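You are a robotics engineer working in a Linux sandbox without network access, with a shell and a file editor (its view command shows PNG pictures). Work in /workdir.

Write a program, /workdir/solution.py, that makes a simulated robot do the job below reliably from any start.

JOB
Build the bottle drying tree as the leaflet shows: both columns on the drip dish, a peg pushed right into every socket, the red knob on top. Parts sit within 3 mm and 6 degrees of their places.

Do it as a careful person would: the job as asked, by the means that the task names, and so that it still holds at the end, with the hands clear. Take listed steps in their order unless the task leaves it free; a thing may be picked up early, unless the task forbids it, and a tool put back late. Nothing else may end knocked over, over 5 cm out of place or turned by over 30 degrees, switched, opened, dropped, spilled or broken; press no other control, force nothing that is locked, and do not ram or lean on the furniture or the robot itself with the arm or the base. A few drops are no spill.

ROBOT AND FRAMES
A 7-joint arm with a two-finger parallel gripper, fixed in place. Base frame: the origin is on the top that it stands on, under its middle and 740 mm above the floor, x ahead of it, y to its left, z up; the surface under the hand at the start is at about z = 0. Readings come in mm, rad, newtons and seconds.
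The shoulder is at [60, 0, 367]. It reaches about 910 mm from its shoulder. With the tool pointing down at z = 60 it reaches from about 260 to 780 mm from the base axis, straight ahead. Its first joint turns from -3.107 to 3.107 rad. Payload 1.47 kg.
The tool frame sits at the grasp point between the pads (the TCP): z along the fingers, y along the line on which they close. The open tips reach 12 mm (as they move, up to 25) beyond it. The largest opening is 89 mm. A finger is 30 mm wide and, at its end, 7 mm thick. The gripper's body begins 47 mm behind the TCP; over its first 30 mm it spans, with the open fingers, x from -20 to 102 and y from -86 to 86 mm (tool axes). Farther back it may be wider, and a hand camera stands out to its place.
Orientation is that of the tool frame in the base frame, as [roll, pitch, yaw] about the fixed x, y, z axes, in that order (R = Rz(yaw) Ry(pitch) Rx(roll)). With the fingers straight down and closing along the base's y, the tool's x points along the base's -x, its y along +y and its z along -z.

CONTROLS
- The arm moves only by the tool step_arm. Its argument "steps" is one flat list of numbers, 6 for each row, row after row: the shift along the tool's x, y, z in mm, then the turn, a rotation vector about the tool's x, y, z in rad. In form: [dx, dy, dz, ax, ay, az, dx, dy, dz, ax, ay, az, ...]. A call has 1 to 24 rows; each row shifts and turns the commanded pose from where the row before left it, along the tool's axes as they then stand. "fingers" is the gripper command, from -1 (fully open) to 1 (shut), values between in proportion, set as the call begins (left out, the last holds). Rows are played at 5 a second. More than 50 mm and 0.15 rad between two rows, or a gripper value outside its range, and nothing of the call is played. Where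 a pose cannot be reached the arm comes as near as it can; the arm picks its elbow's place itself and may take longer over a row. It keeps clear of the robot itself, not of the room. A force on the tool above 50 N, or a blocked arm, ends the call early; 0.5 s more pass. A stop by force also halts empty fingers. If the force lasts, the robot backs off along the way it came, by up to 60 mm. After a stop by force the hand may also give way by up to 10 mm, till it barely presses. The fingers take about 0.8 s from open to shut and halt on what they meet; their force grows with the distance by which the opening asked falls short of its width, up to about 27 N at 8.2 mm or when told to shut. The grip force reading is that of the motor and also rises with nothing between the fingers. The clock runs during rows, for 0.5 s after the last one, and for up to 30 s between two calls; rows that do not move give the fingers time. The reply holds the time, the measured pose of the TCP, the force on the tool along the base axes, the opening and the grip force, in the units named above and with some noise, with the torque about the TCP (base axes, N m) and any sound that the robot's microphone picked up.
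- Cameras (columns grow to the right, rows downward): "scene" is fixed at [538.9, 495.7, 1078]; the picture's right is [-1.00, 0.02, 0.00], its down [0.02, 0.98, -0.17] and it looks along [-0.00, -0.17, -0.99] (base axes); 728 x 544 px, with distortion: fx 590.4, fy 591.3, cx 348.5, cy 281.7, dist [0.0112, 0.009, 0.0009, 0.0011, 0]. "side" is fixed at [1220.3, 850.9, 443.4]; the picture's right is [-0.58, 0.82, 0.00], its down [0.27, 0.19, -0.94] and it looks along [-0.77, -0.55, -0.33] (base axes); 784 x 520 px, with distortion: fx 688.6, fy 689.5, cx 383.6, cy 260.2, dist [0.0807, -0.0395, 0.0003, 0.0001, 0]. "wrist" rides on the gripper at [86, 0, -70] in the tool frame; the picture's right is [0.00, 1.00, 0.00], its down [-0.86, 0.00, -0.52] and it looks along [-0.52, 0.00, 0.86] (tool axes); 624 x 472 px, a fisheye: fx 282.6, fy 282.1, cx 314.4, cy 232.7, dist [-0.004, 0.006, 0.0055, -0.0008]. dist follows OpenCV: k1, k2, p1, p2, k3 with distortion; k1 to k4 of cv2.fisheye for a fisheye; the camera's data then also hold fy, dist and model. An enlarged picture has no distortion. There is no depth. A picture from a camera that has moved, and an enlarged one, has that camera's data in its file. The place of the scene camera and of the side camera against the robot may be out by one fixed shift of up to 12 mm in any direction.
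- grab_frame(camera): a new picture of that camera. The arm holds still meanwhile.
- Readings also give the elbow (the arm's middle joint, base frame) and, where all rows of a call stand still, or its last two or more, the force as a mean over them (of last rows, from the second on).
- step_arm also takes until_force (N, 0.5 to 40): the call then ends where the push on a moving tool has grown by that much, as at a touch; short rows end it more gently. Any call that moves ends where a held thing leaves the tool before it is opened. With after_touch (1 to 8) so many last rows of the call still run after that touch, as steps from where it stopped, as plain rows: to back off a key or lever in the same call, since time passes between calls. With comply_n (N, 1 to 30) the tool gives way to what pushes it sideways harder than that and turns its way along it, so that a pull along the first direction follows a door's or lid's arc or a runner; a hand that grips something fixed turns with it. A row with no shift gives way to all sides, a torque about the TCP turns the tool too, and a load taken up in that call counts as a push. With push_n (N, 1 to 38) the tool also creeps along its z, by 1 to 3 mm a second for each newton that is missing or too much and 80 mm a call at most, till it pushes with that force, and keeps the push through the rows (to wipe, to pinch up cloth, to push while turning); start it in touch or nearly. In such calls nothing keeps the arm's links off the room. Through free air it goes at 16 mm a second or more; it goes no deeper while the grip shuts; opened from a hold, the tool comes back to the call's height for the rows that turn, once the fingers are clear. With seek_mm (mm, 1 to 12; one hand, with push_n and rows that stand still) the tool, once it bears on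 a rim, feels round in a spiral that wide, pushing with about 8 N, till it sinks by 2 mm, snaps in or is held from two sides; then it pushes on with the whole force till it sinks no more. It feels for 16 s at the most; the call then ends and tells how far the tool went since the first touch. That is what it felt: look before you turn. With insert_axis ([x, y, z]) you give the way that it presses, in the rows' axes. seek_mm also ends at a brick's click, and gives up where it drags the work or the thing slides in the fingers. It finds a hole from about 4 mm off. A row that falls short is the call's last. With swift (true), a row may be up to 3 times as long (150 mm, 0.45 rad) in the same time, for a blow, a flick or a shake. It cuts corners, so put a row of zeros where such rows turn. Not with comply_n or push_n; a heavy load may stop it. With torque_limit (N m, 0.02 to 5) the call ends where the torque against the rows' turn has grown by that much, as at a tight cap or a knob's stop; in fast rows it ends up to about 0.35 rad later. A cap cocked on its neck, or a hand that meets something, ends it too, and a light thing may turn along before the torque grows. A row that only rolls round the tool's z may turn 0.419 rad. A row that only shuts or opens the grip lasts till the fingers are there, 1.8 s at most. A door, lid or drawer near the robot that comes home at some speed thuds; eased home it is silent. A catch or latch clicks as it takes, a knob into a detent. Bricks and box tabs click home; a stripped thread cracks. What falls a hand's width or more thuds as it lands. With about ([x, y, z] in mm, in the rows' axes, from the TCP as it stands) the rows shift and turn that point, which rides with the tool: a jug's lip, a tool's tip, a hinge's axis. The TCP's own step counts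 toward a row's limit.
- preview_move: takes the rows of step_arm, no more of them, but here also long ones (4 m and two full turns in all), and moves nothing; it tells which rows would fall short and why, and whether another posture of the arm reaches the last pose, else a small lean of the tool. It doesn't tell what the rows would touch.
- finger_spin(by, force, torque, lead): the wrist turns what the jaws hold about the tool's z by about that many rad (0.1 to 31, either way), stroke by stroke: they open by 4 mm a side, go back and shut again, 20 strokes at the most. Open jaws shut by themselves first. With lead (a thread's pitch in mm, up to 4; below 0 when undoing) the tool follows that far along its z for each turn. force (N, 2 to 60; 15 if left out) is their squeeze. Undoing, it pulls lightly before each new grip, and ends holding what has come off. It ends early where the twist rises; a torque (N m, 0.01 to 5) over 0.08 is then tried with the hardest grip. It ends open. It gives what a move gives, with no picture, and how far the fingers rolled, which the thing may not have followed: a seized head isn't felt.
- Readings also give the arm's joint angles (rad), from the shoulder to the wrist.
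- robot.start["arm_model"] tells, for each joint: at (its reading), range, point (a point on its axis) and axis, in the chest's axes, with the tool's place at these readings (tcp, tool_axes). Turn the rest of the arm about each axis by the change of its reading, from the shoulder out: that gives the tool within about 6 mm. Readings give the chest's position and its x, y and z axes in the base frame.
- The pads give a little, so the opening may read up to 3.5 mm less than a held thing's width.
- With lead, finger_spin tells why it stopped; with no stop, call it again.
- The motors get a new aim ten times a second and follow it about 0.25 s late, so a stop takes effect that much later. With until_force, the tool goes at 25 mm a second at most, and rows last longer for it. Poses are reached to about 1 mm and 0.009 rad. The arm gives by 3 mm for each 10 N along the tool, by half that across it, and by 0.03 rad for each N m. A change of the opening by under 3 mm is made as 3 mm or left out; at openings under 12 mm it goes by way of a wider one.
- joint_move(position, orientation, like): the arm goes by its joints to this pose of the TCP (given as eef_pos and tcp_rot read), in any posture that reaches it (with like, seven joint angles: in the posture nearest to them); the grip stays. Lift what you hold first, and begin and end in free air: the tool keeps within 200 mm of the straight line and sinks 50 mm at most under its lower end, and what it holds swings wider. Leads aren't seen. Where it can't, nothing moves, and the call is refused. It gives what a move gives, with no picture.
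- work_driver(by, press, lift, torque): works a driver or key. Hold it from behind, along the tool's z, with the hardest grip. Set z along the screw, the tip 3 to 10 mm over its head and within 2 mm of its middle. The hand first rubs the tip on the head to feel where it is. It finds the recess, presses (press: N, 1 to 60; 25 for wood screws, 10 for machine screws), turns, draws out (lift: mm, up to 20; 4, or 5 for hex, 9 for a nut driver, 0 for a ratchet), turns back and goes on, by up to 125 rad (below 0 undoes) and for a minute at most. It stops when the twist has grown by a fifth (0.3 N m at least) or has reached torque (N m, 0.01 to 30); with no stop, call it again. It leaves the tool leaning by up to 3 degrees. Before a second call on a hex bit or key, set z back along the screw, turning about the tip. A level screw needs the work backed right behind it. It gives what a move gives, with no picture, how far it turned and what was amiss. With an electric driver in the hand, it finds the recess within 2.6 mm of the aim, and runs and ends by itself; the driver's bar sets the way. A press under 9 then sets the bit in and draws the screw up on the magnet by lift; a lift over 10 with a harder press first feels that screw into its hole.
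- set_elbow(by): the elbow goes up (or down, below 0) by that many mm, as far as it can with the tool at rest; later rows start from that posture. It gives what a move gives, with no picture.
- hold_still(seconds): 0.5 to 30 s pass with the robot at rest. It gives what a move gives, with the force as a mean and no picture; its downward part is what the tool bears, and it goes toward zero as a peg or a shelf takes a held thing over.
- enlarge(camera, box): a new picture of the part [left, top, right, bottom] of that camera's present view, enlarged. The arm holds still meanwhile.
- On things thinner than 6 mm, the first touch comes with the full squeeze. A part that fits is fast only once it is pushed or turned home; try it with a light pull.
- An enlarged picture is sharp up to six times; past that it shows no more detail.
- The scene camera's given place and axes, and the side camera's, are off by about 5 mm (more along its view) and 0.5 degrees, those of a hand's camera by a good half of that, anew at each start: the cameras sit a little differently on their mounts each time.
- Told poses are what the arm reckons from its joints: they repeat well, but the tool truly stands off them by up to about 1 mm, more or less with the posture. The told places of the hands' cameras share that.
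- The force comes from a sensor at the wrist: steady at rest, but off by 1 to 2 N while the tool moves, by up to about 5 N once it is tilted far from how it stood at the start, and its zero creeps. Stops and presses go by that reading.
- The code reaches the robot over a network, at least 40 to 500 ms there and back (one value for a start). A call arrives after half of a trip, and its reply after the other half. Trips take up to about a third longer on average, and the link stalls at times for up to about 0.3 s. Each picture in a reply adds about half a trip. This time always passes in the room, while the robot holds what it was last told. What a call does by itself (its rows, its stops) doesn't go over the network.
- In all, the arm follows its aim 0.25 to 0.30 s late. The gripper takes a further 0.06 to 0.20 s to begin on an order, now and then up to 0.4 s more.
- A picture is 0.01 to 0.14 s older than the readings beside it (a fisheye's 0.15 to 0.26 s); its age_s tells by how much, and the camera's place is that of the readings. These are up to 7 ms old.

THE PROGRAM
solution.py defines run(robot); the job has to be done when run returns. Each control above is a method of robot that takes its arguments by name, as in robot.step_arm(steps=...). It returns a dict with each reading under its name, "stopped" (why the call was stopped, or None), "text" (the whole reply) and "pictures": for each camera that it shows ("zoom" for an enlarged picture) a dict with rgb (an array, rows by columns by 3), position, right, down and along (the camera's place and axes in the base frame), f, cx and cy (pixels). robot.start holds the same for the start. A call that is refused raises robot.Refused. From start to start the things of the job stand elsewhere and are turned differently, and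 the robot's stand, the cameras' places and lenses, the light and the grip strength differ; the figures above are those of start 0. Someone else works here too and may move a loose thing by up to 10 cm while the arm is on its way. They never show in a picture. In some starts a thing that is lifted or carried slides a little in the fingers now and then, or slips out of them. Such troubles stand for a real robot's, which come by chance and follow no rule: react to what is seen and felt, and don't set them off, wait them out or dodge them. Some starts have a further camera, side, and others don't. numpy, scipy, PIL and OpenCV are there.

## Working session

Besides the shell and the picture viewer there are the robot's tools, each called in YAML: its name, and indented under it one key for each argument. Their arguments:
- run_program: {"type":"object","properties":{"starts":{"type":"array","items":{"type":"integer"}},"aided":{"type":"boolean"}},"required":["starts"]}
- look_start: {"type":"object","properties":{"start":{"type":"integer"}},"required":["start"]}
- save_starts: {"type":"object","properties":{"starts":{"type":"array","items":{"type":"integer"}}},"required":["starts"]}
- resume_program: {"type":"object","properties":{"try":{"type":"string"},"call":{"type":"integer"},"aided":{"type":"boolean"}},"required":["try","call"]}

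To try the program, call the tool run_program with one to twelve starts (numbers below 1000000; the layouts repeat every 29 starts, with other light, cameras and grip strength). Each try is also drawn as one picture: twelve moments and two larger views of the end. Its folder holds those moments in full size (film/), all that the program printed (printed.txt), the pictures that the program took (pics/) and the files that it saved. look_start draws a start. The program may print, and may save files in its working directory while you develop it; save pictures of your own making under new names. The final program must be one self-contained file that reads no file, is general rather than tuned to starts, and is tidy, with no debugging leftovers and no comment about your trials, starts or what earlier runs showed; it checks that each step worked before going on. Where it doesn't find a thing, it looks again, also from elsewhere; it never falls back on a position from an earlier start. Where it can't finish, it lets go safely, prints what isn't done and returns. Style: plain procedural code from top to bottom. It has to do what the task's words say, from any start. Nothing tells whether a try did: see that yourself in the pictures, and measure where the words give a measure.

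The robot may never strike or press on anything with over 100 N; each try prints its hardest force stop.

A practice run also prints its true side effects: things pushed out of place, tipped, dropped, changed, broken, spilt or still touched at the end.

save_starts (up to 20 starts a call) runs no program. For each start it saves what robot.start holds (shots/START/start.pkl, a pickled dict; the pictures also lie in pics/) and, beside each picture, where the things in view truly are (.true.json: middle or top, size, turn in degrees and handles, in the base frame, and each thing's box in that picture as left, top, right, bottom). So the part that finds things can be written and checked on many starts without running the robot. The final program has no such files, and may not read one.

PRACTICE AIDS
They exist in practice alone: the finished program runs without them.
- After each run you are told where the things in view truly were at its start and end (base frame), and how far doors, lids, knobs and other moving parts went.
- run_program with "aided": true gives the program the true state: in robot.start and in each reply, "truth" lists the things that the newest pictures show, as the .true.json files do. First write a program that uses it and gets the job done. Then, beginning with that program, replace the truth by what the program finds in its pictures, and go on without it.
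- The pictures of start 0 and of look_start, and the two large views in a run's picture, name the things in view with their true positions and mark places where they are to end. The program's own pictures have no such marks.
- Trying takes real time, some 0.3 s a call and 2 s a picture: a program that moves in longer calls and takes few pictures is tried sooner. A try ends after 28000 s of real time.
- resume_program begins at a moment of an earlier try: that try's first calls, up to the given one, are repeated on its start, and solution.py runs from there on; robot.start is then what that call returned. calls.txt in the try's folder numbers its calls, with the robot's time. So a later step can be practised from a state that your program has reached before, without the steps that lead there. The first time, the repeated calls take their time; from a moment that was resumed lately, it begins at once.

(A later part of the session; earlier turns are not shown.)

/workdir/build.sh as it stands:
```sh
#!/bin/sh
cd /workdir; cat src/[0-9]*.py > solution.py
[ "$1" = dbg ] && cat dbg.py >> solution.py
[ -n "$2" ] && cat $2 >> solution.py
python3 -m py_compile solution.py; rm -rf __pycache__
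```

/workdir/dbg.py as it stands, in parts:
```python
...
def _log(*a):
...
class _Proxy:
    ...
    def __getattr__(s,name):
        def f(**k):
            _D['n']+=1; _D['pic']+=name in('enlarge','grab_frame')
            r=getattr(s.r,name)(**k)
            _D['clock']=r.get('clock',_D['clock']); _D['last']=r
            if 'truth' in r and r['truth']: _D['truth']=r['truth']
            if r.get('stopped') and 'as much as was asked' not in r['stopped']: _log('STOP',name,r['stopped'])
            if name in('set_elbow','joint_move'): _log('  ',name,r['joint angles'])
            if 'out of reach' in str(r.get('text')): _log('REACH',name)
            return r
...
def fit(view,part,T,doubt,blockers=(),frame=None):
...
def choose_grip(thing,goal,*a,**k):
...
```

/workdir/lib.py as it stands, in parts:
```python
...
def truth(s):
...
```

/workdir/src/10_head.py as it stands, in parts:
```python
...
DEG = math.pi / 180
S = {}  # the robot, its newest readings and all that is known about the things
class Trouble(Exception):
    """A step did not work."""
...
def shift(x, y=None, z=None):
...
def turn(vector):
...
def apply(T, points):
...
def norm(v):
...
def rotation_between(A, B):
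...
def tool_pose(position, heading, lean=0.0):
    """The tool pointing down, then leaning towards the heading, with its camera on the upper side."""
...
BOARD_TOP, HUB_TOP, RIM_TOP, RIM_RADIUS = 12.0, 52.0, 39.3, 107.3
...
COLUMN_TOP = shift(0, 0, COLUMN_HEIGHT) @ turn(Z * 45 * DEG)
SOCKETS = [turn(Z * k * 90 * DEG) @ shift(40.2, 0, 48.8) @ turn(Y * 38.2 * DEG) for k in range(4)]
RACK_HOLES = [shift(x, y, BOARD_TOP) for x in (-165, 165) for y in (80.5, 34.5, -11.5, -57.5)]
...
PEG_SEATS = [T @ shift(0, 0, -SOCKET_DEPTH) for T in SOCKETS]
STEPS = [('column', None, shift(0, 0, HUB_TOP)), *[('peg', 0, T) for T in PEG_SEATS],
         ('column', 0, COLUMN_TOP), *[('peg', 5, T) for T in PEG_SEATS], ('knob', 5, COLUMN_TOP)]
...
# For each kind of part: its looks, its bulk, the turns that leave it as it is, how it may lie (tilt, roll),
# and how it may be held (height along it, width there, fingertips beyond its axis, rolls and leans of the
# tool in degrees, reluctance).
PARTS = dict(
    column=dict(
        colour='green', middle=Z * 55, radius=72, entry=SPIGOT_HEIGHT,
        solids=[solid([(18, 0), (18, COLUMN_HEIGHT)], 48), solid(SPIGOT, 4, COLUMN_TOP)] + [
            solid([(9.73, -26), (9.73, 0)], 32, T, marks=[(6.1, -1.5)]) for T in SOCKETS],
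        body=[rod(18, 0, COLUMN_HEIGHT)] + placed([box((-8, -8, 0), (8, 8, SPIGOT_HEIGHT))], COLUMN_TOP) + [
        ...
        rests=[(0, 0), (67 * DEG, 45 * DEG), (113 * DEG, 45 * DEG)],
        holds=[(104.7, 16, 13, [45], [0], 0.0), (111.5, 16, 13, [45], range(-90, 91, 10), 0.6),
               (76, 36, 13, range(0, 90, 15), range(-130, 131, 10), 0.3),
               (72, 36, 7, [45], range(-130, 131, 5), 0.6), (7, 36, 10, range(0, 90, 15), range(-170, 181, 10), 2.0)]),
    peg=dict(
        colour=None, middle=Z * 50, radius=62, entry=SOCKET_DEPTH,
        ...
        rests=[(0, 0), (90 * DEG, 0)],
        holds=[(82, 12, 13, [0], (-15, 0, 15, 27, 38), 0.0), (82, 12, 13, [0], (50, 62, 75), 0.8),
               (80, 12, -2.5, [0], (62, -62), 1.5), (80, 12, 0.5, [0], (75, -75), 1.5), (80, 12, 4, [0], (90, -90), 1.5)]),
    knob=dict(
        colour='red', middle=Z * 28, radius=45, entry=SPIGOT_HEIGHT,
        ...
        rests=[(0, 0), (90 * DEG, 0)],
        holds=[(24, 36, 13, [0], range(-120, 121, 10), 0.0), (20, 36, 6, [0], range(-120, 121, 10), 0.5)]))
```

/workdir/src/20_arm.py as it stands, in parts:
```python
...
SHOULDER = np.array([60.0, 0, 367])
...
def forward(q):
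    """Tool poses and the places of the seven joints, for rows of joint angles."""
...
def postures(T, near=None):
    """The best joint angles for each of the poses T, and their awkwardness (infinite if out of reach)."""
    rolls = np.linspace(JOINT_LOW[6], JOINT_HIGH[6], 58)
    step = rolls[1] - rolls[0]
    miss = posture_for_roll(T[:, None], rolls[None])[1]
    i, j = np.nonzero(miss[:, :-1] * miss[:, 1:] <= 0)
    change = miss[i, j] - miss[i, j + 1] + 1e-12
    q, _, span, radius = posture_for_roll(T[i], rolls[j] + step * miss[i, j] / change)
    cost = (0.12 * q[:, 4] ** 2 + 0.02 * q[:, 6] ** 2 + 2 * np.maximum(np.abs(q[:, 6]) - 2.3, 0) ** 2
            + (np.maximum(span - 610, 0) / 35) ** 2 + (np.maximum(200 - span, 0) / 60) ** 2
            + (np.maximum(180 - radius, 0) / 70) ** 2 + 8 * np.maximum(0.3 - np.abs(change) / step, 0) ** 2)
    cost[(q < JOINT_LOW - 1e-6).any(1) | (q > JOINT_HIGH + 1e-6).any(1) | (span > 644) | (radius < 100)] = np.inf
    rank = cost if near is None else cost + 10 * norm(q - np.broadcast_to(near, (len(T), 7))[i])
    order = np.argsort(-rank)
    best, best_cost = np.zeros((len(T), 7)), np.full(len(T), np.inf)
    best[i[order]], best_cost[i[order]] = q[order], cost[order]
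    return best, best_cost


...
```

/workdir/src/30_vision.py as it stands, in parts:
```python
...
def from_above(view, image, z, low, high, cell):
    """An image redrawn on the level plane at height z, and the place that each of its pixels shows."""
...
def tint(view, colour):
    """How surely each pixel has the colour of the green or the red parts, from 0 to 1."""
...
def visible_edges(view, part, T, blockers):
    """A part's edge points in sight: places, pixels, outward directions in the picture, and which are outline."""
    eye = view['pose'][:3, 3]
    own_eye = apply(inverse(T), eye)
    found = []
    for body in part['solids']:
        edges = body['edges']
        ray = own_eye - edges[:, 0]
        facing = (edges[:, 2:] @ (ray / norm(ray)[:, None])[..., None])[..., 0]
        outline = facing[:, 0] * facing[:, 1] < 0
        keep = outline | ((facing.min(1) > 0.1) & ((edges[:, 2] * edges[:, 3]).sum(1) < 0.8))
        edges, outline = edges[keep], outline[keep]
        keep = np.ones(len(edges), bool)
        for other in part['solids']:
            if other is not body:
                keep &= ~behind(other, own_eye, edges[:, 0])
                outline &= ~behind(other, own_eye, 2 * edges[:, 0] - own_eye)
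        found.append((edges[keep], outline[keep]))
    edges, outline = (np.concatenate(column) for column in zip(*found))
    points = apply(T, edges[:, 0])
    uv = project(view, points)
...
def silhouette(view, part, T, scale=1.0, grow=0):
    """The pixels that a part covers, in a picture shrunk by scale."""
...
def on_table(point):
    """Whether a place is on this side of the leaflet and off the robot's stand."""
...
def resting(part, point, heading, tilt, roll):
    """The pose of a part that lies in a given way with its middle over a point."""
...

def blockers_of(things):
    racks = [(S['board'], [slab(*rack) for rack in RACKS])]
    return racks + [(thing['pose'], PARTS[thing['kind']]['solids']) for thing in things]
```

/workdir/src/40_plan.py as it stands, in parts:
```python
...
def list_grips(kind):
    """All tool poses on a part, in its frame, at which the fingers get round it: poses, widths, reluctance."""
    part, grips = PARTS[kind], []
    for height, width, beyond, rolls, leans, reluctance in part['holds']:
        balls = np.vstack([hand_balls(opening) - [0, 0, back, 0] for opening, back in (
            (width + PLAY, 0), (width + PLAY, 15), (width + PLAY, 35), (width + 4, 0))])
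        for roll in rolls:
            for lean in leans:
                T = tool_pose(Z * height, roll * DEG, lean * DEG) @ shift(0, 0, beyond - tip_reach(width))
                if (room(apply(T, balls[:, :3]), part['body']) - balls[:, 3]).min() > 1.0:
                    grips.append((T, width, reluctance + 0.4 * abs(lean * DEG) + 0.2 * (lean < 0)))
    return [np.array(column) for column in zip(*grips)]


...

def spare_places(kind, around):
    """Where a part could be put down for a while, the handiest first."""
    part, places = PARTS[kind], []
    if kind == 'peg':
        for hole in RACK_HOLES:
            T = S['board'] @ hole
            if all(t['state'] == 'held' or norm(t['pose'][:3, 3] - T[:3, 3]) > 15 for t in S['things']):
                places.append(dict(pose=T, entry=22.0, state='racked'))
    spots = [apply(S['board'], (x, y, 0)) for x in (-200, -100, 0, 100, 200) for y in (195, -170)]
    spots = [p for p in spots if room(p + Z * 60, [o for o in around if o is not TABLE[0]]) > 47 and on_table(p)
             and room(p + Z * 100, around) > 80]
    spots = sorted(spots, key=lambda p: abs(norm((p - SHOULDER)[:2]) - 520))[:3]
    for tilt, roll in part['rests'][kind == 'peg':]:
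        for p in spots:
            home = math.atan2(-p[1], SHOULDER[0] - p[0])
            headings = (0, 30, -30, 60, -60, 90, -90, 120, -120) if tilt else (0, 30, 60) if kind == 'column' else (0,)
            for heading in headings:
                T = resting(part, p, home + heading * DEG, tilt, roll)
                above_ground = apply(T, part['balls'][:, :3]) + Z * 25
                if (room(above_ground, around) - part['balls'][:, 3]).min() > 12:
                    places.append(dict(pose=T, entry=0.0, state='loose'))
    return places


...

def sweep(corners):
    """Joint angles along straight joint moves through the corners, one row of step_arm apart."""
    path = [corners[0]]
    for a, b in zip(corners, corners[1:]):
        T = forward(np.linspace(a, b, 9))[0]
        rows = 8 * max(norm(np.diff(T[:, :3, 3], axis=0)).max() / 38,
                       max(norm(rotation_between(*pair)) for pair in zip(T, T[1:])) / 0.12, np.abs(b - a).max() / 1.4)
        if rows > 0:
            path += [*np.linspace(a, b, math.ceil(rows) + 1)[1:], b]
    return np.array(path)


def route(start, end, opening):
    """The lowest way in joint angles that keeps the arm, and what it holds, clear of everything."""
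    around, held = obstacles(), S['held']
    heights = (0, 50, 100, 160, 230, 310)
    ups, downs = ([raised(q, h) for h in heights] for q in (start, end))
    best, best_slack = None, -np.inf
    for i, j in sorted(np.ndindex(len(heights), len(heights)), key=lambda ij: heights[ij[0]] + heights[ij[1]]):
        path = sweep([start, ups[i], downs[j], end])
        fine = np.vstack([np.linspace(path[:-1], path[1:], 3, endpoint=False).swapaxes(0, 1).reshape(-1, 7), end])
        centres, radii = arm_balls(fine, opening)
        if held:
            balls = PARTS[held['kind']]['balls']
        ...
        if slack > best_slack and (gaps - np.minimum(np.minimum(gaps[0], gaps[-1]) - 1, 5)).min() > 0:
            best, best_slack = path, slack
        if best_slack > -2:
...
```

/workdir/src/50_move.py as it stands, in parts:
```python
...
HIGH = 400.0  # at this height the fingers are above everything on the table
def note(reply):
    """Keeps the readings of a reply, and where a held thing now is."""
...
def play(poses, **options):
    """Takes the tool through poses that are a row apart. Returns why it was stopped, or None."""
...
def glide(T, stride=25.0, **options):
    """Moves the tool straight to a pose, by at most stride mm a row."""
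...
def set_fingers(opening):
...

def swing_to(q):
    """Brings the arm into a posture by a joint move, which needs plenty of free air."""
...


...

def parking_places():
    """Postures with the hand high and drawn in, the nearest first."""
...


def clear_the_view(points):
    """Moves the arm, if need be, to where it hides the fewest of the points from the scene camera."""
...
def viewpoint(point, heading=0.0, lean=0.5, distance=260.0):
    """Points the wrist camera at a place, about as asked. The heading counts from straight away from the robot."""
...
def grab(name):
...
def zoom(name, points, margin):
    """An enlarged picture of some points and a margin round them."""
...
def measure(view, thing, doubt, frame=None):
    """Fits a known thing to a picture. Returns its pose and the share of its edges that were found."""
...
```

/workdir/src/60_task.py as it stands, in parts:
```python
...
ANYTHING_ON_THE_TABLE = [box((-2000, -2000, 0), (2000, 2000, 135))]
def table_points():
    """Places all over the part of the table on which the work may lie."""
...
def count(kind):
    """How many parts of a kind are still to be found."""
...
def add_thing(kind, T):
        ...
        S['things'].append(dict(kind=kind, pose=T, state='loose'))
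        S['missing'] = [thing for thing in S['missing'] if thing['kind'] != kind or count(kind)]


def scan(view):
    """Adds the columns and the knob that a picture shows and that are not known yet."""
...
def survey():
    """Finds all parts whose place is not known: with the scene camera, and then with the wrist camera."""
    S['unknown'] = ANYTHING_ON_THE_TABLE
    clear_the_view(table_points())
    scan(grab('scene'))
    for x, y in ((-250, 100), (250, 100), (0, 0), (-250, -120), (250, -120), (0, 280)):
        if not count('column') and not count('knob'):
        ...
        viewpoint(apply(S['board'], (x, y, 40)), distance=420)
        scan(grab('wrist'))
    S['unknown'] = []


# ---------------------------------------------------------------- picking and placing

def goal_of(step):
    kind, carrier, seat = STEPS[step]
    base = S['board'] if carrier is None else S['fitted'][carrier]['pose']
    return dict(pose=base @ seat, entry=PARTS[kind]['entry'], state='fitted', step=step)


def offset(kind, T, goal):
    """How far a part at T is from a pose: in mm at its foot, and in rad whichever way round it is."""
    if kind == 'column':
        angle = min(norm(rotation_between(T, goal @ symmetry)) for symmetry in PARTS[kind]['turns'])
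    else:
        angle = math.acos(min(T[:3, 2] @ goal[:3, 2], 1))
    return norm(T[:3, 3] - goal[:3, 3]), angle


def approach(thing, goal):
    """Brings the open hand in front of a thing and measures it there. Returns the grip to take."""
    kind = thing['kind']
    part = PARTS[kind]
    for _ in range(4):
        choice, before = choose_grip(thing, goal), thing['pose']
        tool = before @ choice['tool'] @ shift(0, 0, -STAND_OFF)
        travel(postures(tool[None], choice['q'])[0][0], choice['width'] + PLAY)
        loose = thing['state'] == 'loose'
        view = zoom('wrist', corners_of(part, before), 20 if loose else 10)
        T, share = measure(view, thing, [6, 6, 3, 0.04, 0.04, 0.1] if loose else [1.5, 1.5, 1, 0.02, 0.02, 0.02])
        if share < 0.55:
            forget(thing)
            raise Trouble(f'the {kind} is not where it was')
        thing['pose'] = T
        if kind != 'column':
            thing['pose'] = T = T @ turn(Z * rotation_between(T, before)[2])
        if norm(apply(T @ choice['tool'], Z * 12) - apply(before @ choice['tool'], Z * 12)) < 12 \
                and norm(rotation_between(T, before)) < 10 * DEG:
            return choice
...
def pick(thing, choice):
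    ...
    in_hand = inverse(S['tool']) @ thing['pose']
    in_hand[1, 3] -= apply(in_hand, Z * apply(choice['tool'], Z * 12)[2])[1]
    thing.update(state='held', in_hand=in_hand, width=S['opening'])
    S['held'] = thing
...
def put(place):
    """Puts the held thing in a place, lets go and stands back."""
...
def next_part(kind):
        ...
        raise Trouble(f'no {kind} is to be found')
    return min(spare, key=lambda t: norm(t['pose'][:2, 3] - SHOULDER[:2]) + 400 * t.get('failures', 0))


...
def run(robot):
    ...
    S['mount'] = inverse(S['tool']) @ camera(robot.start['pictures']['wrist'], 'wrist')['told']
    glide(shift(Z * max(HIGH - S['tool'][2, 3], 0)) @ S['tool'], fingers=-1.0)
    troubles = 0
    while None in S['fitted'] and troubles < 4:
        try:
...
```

```bash
cd /workdir && python3 - <<'E'
def sub(p,pairs):
    s=open(p).read()
    for a,b in pairs:
        if isinstance(a,tuple):
            i=s.index(a[0]); j=s.index(a[1],i) if a[1] else len(s); s=s[:i]+b+s[j:]
        else:
            assert a in s,a
            s=s.replace(a,b)
    open(p,'w').write(s)
open('sub.py','w').write('''def sub(p,pairs):
    s=open(p).read()
    for a,b in pairs:
        if isinstance(a,tuple):
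            i=s.index(a[0]); j=s.index(a[1],i) if a[1] else len(s); s=s[:i]+b+s[j:]
        else:
            assert a in s,a
            s=s.replace(a,b)
    open(p,'w').write(s)
''')
sub('src/10_head.py',[
(("        holds=[(104.7","    peg=dict("),'''        holds=[(shift(Z * 104.7), 16, 13, [45], [0], 0.0),
               (shift(Z * 111.5), 16, 13, [45], range(-90, 91, 10), 0.6),
               (shift(Z * 76), 36, 13, range(0, 90, 15), range(-130, 131, 10), 0.3),
               (shift(Z * 72), 36, 7, [45], range(-130, 131, 5), 0.6),
               (shift(Z * 82), 36, 7, range(0, 90, 10), range(40, 91, 10), 1.0),
               (shift(Z * 7), 36, 10, range(0, 90, 15), range(-170, 181, 10), 2.0),
               (SOCKETS[0] @ shift(Z * -5), 19.5, 7, range(0, 360, 15), range(0, 91, 15), 4.0)]),
'''),
(("        holds=[(82, 12","    knob=dict("),'''        holds=[(shift(Z * 82), 12, 13, [0], (-15, 0, 15, 27, 38), 0.0),
               (shift(Z * 82), 12, 13, [0], (50, 62, 75), 0.8),
               *[(shift(Z * 80), 12, beyond, [0], (lean, -lean), 1.5) for lean, beyond in ((62, -2.5), (75, 0.5), (90, 4))]]),
'''),
("        holds=[(24, 36, 13, [0], range(-120, 121, 10), 0.0), (20, 36, 6, [0], range(-120, 121, 10), 0.5)]))",
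"""        holds=[(shift(Z * 24), 36, 13, [0], range(-120, 121, 10), 0.0),
               (shift(Z * 20), 36, 6, [0], range(-120, 121, 10), 0.5)]))"""),
("(height along it, width there, fingertips beyond its axis, rolls and leans of the\n# tool in degrees, reluctance)","(a frame on it, its width there, fingertips beyond that frame, headings and leans\n# of the tool in degrees, reluctance)")])
sub('src/20_arm.py',[("(span > 644)","(span > 647)")])
sub('src/40_plan.py',[("for height, width, beyond, rolls, leans, reluctance in","for frame, width, beyond, rolls, leans, reluctance in"),
("T = tool_pose(Z * height, roll * DEG","T = frame @ tool_pose(np.zeros(3), roll * DEG"),
(("def sweep(corners):","def route("),'''def sweep(corners):
    """Joint angles along straight joint moves through the corners, one row of step_arm apart."""
    path = [corners[0]]
    for a, b in zip(corners, corners[1:]):
        T = forward(np.linspace(a, b, 9))[0]
        rows = 8 * max(norm(np.diff(T[:, :3, 3], axis=0)).max() / 38,
                       max(norm(rotation_between(*pair)) for pair in zip(T, T[1:])) / 0.12, np.abs(b - a).max() / 1.4)
        path += [*np.linspace(a, b, math.ceil(rows) + 1)[1:], b]
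    return np.array(path)


'''),
('"""The lowest way in joint angles that keeps','"""The postures at the corners of the lowest way that keeps'),
("        path = sweep([start, ups[i], downs[j], end])\n","        corners = [start] + [ups[i]] * (i > 0) + [downs[j]] * (j > 0) + [end]\n        path = sweep(corners)\n"),
("best, best_slack = path, slack","best, best_slack = corners, slack")])
sub('src/50_move.py',[(("def swing_to(q):","def parking_places"),'''def swing(a, b):
    """Goes from one posture to another by joint moves, in pieces so short that the tool keeps near their chords."""
    along = forward(np.linspace(a, b, 9))[0][:, :3, 3]
    if norm(along - np.linspace(along[0], along[-1], 9)).max() > 150 or along[:, 2].min() < along[[0, -1], 2].min() - 35:
        return swing(a, (a + b) / 2) or swing((a + b) / 2, b)
    T = forward(b[None])[0][0]
    try:
        return note(S['robot'].joint_move(position=T[:3, 3].tolist(), like=b.tolist(),
                                          orientation=Rotation.from_matrix(T[:3, :3]).as_euler('xyz').tolist()))
    except S['robot'].Refused:
        return play(forward(sweep([a, b]))[0][1:])


def travel(q, opening=None):
    """Goes to a posture by a clear way. A part is carried slowly, in rows, as long as the arm follows them well."""
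    if opening is not None and abs(opening - S['opening']) > 4:
        set_fingers(opening)
    if S['held']:
        stopped = play(forward(sweep(route(S['q'], q, S['opening'])))[0][1:])
        if not stopped and np.abs(S['q'] - q)[3:].max() < 0.7 and arrived(q):
            return
    corners = route(S['q'], q, S['opening'])
    if any(swing(a, b) for a, b in zip(corners, corners[1:])) or not arrived(q):
        raise Trouble('the arm did not get where it was sent')


def arrived(q):
    T = forward(q[None])[0][0]
    return norm(T[:3, 3] - S['tool'][:3, 3]) < 12 and norm(rotation_between(T, S['tool'])) < 0.06


''')])
sub('src/30_vision.py',[
("""        facing = (edges[:, 2:] @ (ray / norm(ray)[:, None])[..., None])[..., 0]
""","""        slant = (edges[:, 1:] @ (ray / norm(ray)[:, None])[..., None])[..., 0]
        facing = slant[:, 1:]
"""),
("""        edges, outline = edges[keep], outline[keep]
        keep = np.ones""","""        keep &= np.abs(slant[:, 0]) < 0.97
        edges, outline = edges[keep], outline[keep]
        keep = np.ones"""),
("def blockers_of(things):",'''def find_rods(view, known, z=22.0):
    """Places and headings of streaks that are whiter than both their sides and as wide as a peg, the clearest first."""
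    paleness = np.log((view['smooth'][..., 2] + 8) / (view['smooth'][..., 0] + 8)) + 3
    taken = np.zeros(paleness.shape, np.float32)
    grow = int(2 * view['f'] / norm(view['pose'][:3, 3] - S['board'][:3, 3])) + 1
    for thing in known:
        taken += silhouette(view, PARTS[thing['kind']], thing['pose'], grow=grow)
    free = (taken == 0) * (1 - tint(view, 'green'))
    low, high, cell = S['board'][:2, 3] - 560, S['board'][:2, 3] + 560, 1.5
    weight, places = from_above(view, free, z, low, high, cell)
    plan = from_above(view, paleness * free, z, low, high, cell)[0]
    best, heading = np.zeros(plan.shape, np.float32), np.zeros(plan.shape)
    y, x = np.mgrid[-34:35, -34:35] * cell
    for a in np.arange(0, 180, 6) * DEG:
        along, across = x * math.cos(a) + y * math.sin(a), y * math.cos(a) - x * math.sin(a)
        means, shares = [], []
        for side, half in ((0, 3.5), (-10.5, 2.5), (10.5, 2.5)):
            strip = np.float32((np.abs(along) < 46) & (np.abs(across - side) < half))
            shares.append(cv2.filter2D(weight, -1, strip / strip.sum()))
            means.append(cv2.filter2D(plan, -1, strip / strip.sum()) / (shares[-1] + 1e-6))
        score = (means[0] - np.maximum(means[1], means[2])) * (np.min(shares, 0) > 0.4) * shares[0]
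        heading[score > best], best = a, np.maximum(score, best)
    peaks = np.argwhere((best == cv2.dilate(best, np.ones((25, 25), np.uint8))) & (best > 0.025))
    rods = [(best[i, j], places[i, j], heading[i, j]) for i, j in peaks if on_table(places[i, j])]
    return [found[1:] for found in sorted(rods, key=lambda found: -found[0])]


def recognise_peg(view, known):
    """The pose of a fallen peg in an enlarged picture, or None."""
    part, eye = PARTS['peg'], view['pose'][:3, 3]
    best, best_share = None, 0.55
    for point, heading in find_rods(view, known)[:2]:
        for slope in np.array([0, 12, -12, 25, -25, 45, -45]) * DEG:
            T = resting(part, point, heading, 90 * DEG - slope, 0)
            middle = apply(T, part['middle'])
            T = shift(eye + (point - eye) * (middle[2] - eye[2]) / (point[2] - eye[2]) - middle) @ T
            frame = T @ shift(part['middle'])
            T, share = fit(view, part, T, [5, 2.5, 7, 0.05, 0.1, 0.001], blockers_of(known), frame)
            if share > best_share + 0.02:
                best, best_share = T, share
    return best


def blockers_of(things):''')])
sub('src/60_task.py',[
("    in_hand[1, 3] -= apply(in_hand, Z * apply(choice['tool'], Z * 12)[2])[1]\n","    in_hand[1, 3] -= apply(in_hand @ choice['tool'], Z * 15)[1]\n"),
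("    glide(shift(Z * max(HIGH - S['tool'][2, 3], 0)) @ S['tool'], fingers=-1.0)\n","    glide(shift(Z * max(HIGH - S['tool'][2, 3], 0)) @ S['tool'], fingers=-1.0)\n"),
("        scan(grab('wrist'))\n    S['unknown'] = []\n","""        scan(grab('wrist'))
    S['unknown'] = []
    if count('peg'):
        search_for_peg(S['missing'][-1]['pose'])


def peg_in_hole(view):
    \"\"\"Looks for the missing peg in the empty holes of the racks and in the next socket.\"\"\"
    holes = [place['pose'] for place in empty_holes()]
    step = S['fitted'].index(None)
    for hole in holes + [goal_of(step)['pose']] * (STEPS[step][0] == 'peg'):
        for height in (0, 14):
            thing = dict(kind='peg', pose=hole @ shift(0, 0, height), state='racked')
            thing['pose'], share = measure(view, thing, [1.5, 1.5, 5, 0.03, 0.03, 0.001], hole)
            if share > 0.6 and count('peg'):
                S['things'].append(thing)


def search_for_peg(last):
    \"\"\"Finds a peg that has gone from where it last was, looking ever farther afield.\"\"\"
    near = apply(last, Z * 50) * [1, 1, 0] + Z * 30
    around = [apply(S['board'], (x, y, 30)) for x in (-280, 0, 280) for y in (-100, 170)]
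    tried = []
    for name, point, heading in [('wrist', near, 0), ('scene', near, 0), *[('scene', p, 0) for p in around],
                                 *[('wrist', apply(S['board'], Z * 30), a) for a in (1.5, -1.5)],
                                 *[('wrist', p, 0) for p in around]]:
        if name == 'wrist':
            viewpoint(point, heading, 0.1 if heading else 0.5, 380)
        else:
            clear_the_view(point + 100 * np.array([X, Y, -X, -Y, 0 * X]))
        view = zoom(name, point, 200)
        if name == 'wrist':
            peg_in_hole(view)
        for place, _ in find_rods(view, S['things'])[:2]:
            if count('peg') and all(norm(place - other) > 25 for other in tried):
                tried.append(place)
                viewpoint(place, distance=240)
                add_thing('peg', recognise_peg(zoom('wrist', place, 85), S['things']))
        if not count('peg'):
            return
    raise Trouble('a peg is nowhere to be seen')
"""),
("        S['missing'] = [thing for thing in S['missing'] if thing['kind'] != kind or count(kind)]\n",""),
("    S['unknown'] = ANYTHING_ON_THE_TABLE\n    clear_the_view(table_points())\n    scan(grab('scene'))\n","    if count('column') or count('knob'):\n        S['unknown'] = ANYTHING_ON_THE_TABLE\n        clear_the_view(table_points())\n        scan(grab('scene'))\n"),
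("norm(t['pose'][:2, 3] - SHOULDER[:2]) + 400 * t.get('failures', 0))","norm(t['pose'][:2, 3] - SHOULDER[:2]) + 400 * t.get('failures', 0)\n               - 1000 * (kind == 'peg' and t['state'] == 'loose'))"),
("troubles < 4","troubles < 8"),
])
sub('src/40_plan.py',[(("    part, places = PARTS[kind], []\n","    spots = ["),"    part, places = PARTS[kind], empty_holes() if kind == 'peg' else []\n"),
("def spare_places(kind, around):",'''def empty_holes():
    return [dict(pose=T, entry=22.0, state='racked') for T in S['board'] @ RACK_HOLES
            if all(t['state'] == 'held' or norm(t['pose'][:3, 3] - T[:3, 3]) > 15 for t in S['things'])]


def spare_places(kind, around):''')])
sub('dbg.py',[("            if name in('set_elbow','joint_move'): _log('  ',name,r['joint angles'])\n",""),
("            r=getattr(s.r,name)(**k)\n","            try: r=getattr(s.r,name)(**k)\n            except s.Refused as e: _log('STOP','refused',name,e); raise\n")])
E
cat > t4.py <<'E'
exec(open('lib.py').read())
t=time.time()
S['grips']={k:list_grips(k) for k in PARTS}; print({k:len(v[0]) for k,v in S['grips'].items()},time.time()-t)
def desc(c,T):
    tool=T@c['tool']; g=c['tool']
    return 'c%.1f w%d h%d tilt%d q4=%.2f'%(c['cost'],c['width'],apply(g,Z*12)[2],np.degrees(np.arccos(np.clip(-tool[2,2],-1,1))),c['q'][3])
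def trial(s,pos,hd,tl):
    th=truth(s); dish=[t for t in th if t['name']=='drip dish'][0]
    S.update(board=shift(*dish['centre'][:2],0)@turn(Z*(dish['yaw']+180)*DEG),unknown=[],held=None,things=[],q=np.array([.6,0,0,2,0,1,0]))
    S['things']+=[dict(kind='peg',pose=S['board']@h,state='racked') for h in RACK_HOLES[4:]]
    c1=S['board']@shift(0,0,HUB_TOP)
    S['things']+=[dict(kind='column',pose=c1,state='fitted')]+[dict(kind='peg',pose=c1@k,state='fitted') for k in PEG_SEATS]
    thing=dict(kind='column',pose=resting(PARTS['column'],np.array(pos),hd*DEG,tl*DEG,45*DEG if tl else 0),state='loose'); S['things'].append(thing)
    goal=dict(pose=c1@COLUMN_TOP,entry=26,state='fitted'); out=[]; t=time.time()
    for i in range(4):
        try: c=choose_grip(thing,goal)
        except Trouble as e: out.append(str(e)); break
        out.append(desc(c,thing['pose'])+('' if c['place'] is goal else ' ->t%d'%np.degrees(np.arccos(min(1,c['place']['pose'][2,2])))))
        thing['pose']=c['place']['pose']
        if c['place'] is goal: break
    print(s,pos,hd,tl,' | '.join(out),'%.0fs'%(time.time()-t))
if __name__=='__main__':
  trial(2,(820,419,0),9,0); trial(2,(840,429,0),9,0); trial(2,(855,429,0),29,0); trial(2,(855,429,0),70,0)
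  for h in(70,90,110,-90,180): trial(22,(725,562,0),h,113)
E
python3 t4.py
```

```text
{'column': 327, 'peg': 14, 'knob': 50} 0.1969742774963379
2 (820, 419, 0) 9 0 c3.0 w16 h111 tilt59 q4=0.58 0s
2 (840, 429, 0) 9 0 c7.1 w19 h47 tilt68 q4=0.59 1s
2 (855, 429, 0) 29 0 the hand cannot get at the column 0s
2 (855, 429, 0) 70 0 the hand cannot get at the column 0s
22 (725, 562, 0) 70 113 c4.8 w36 h4 tilt47 q4=0.78 ->t113 | c1.7 w36 h75 tilt33 q4=1.75 1s
22 (725, 562, 0) 90 113 c6.0 w19 h40 tilt41 q4=0.69 ->t113 | c1.7 w36 h75 tilt33 q4=1.39 2s
22 (725, 562, 0) 110 113 c6.8 w19 h44 tilt57 q4=0.72 1s
22 (725, 562, 0) -90 113 the hand cannot get at the column 0s
22 (725, 562, 0) 180 113 c6.9 w19 h45 tilt40 q4=0.68 1s
```

```bash
cd /workdir
./build.sh dbg
```

```text
(no output)
```

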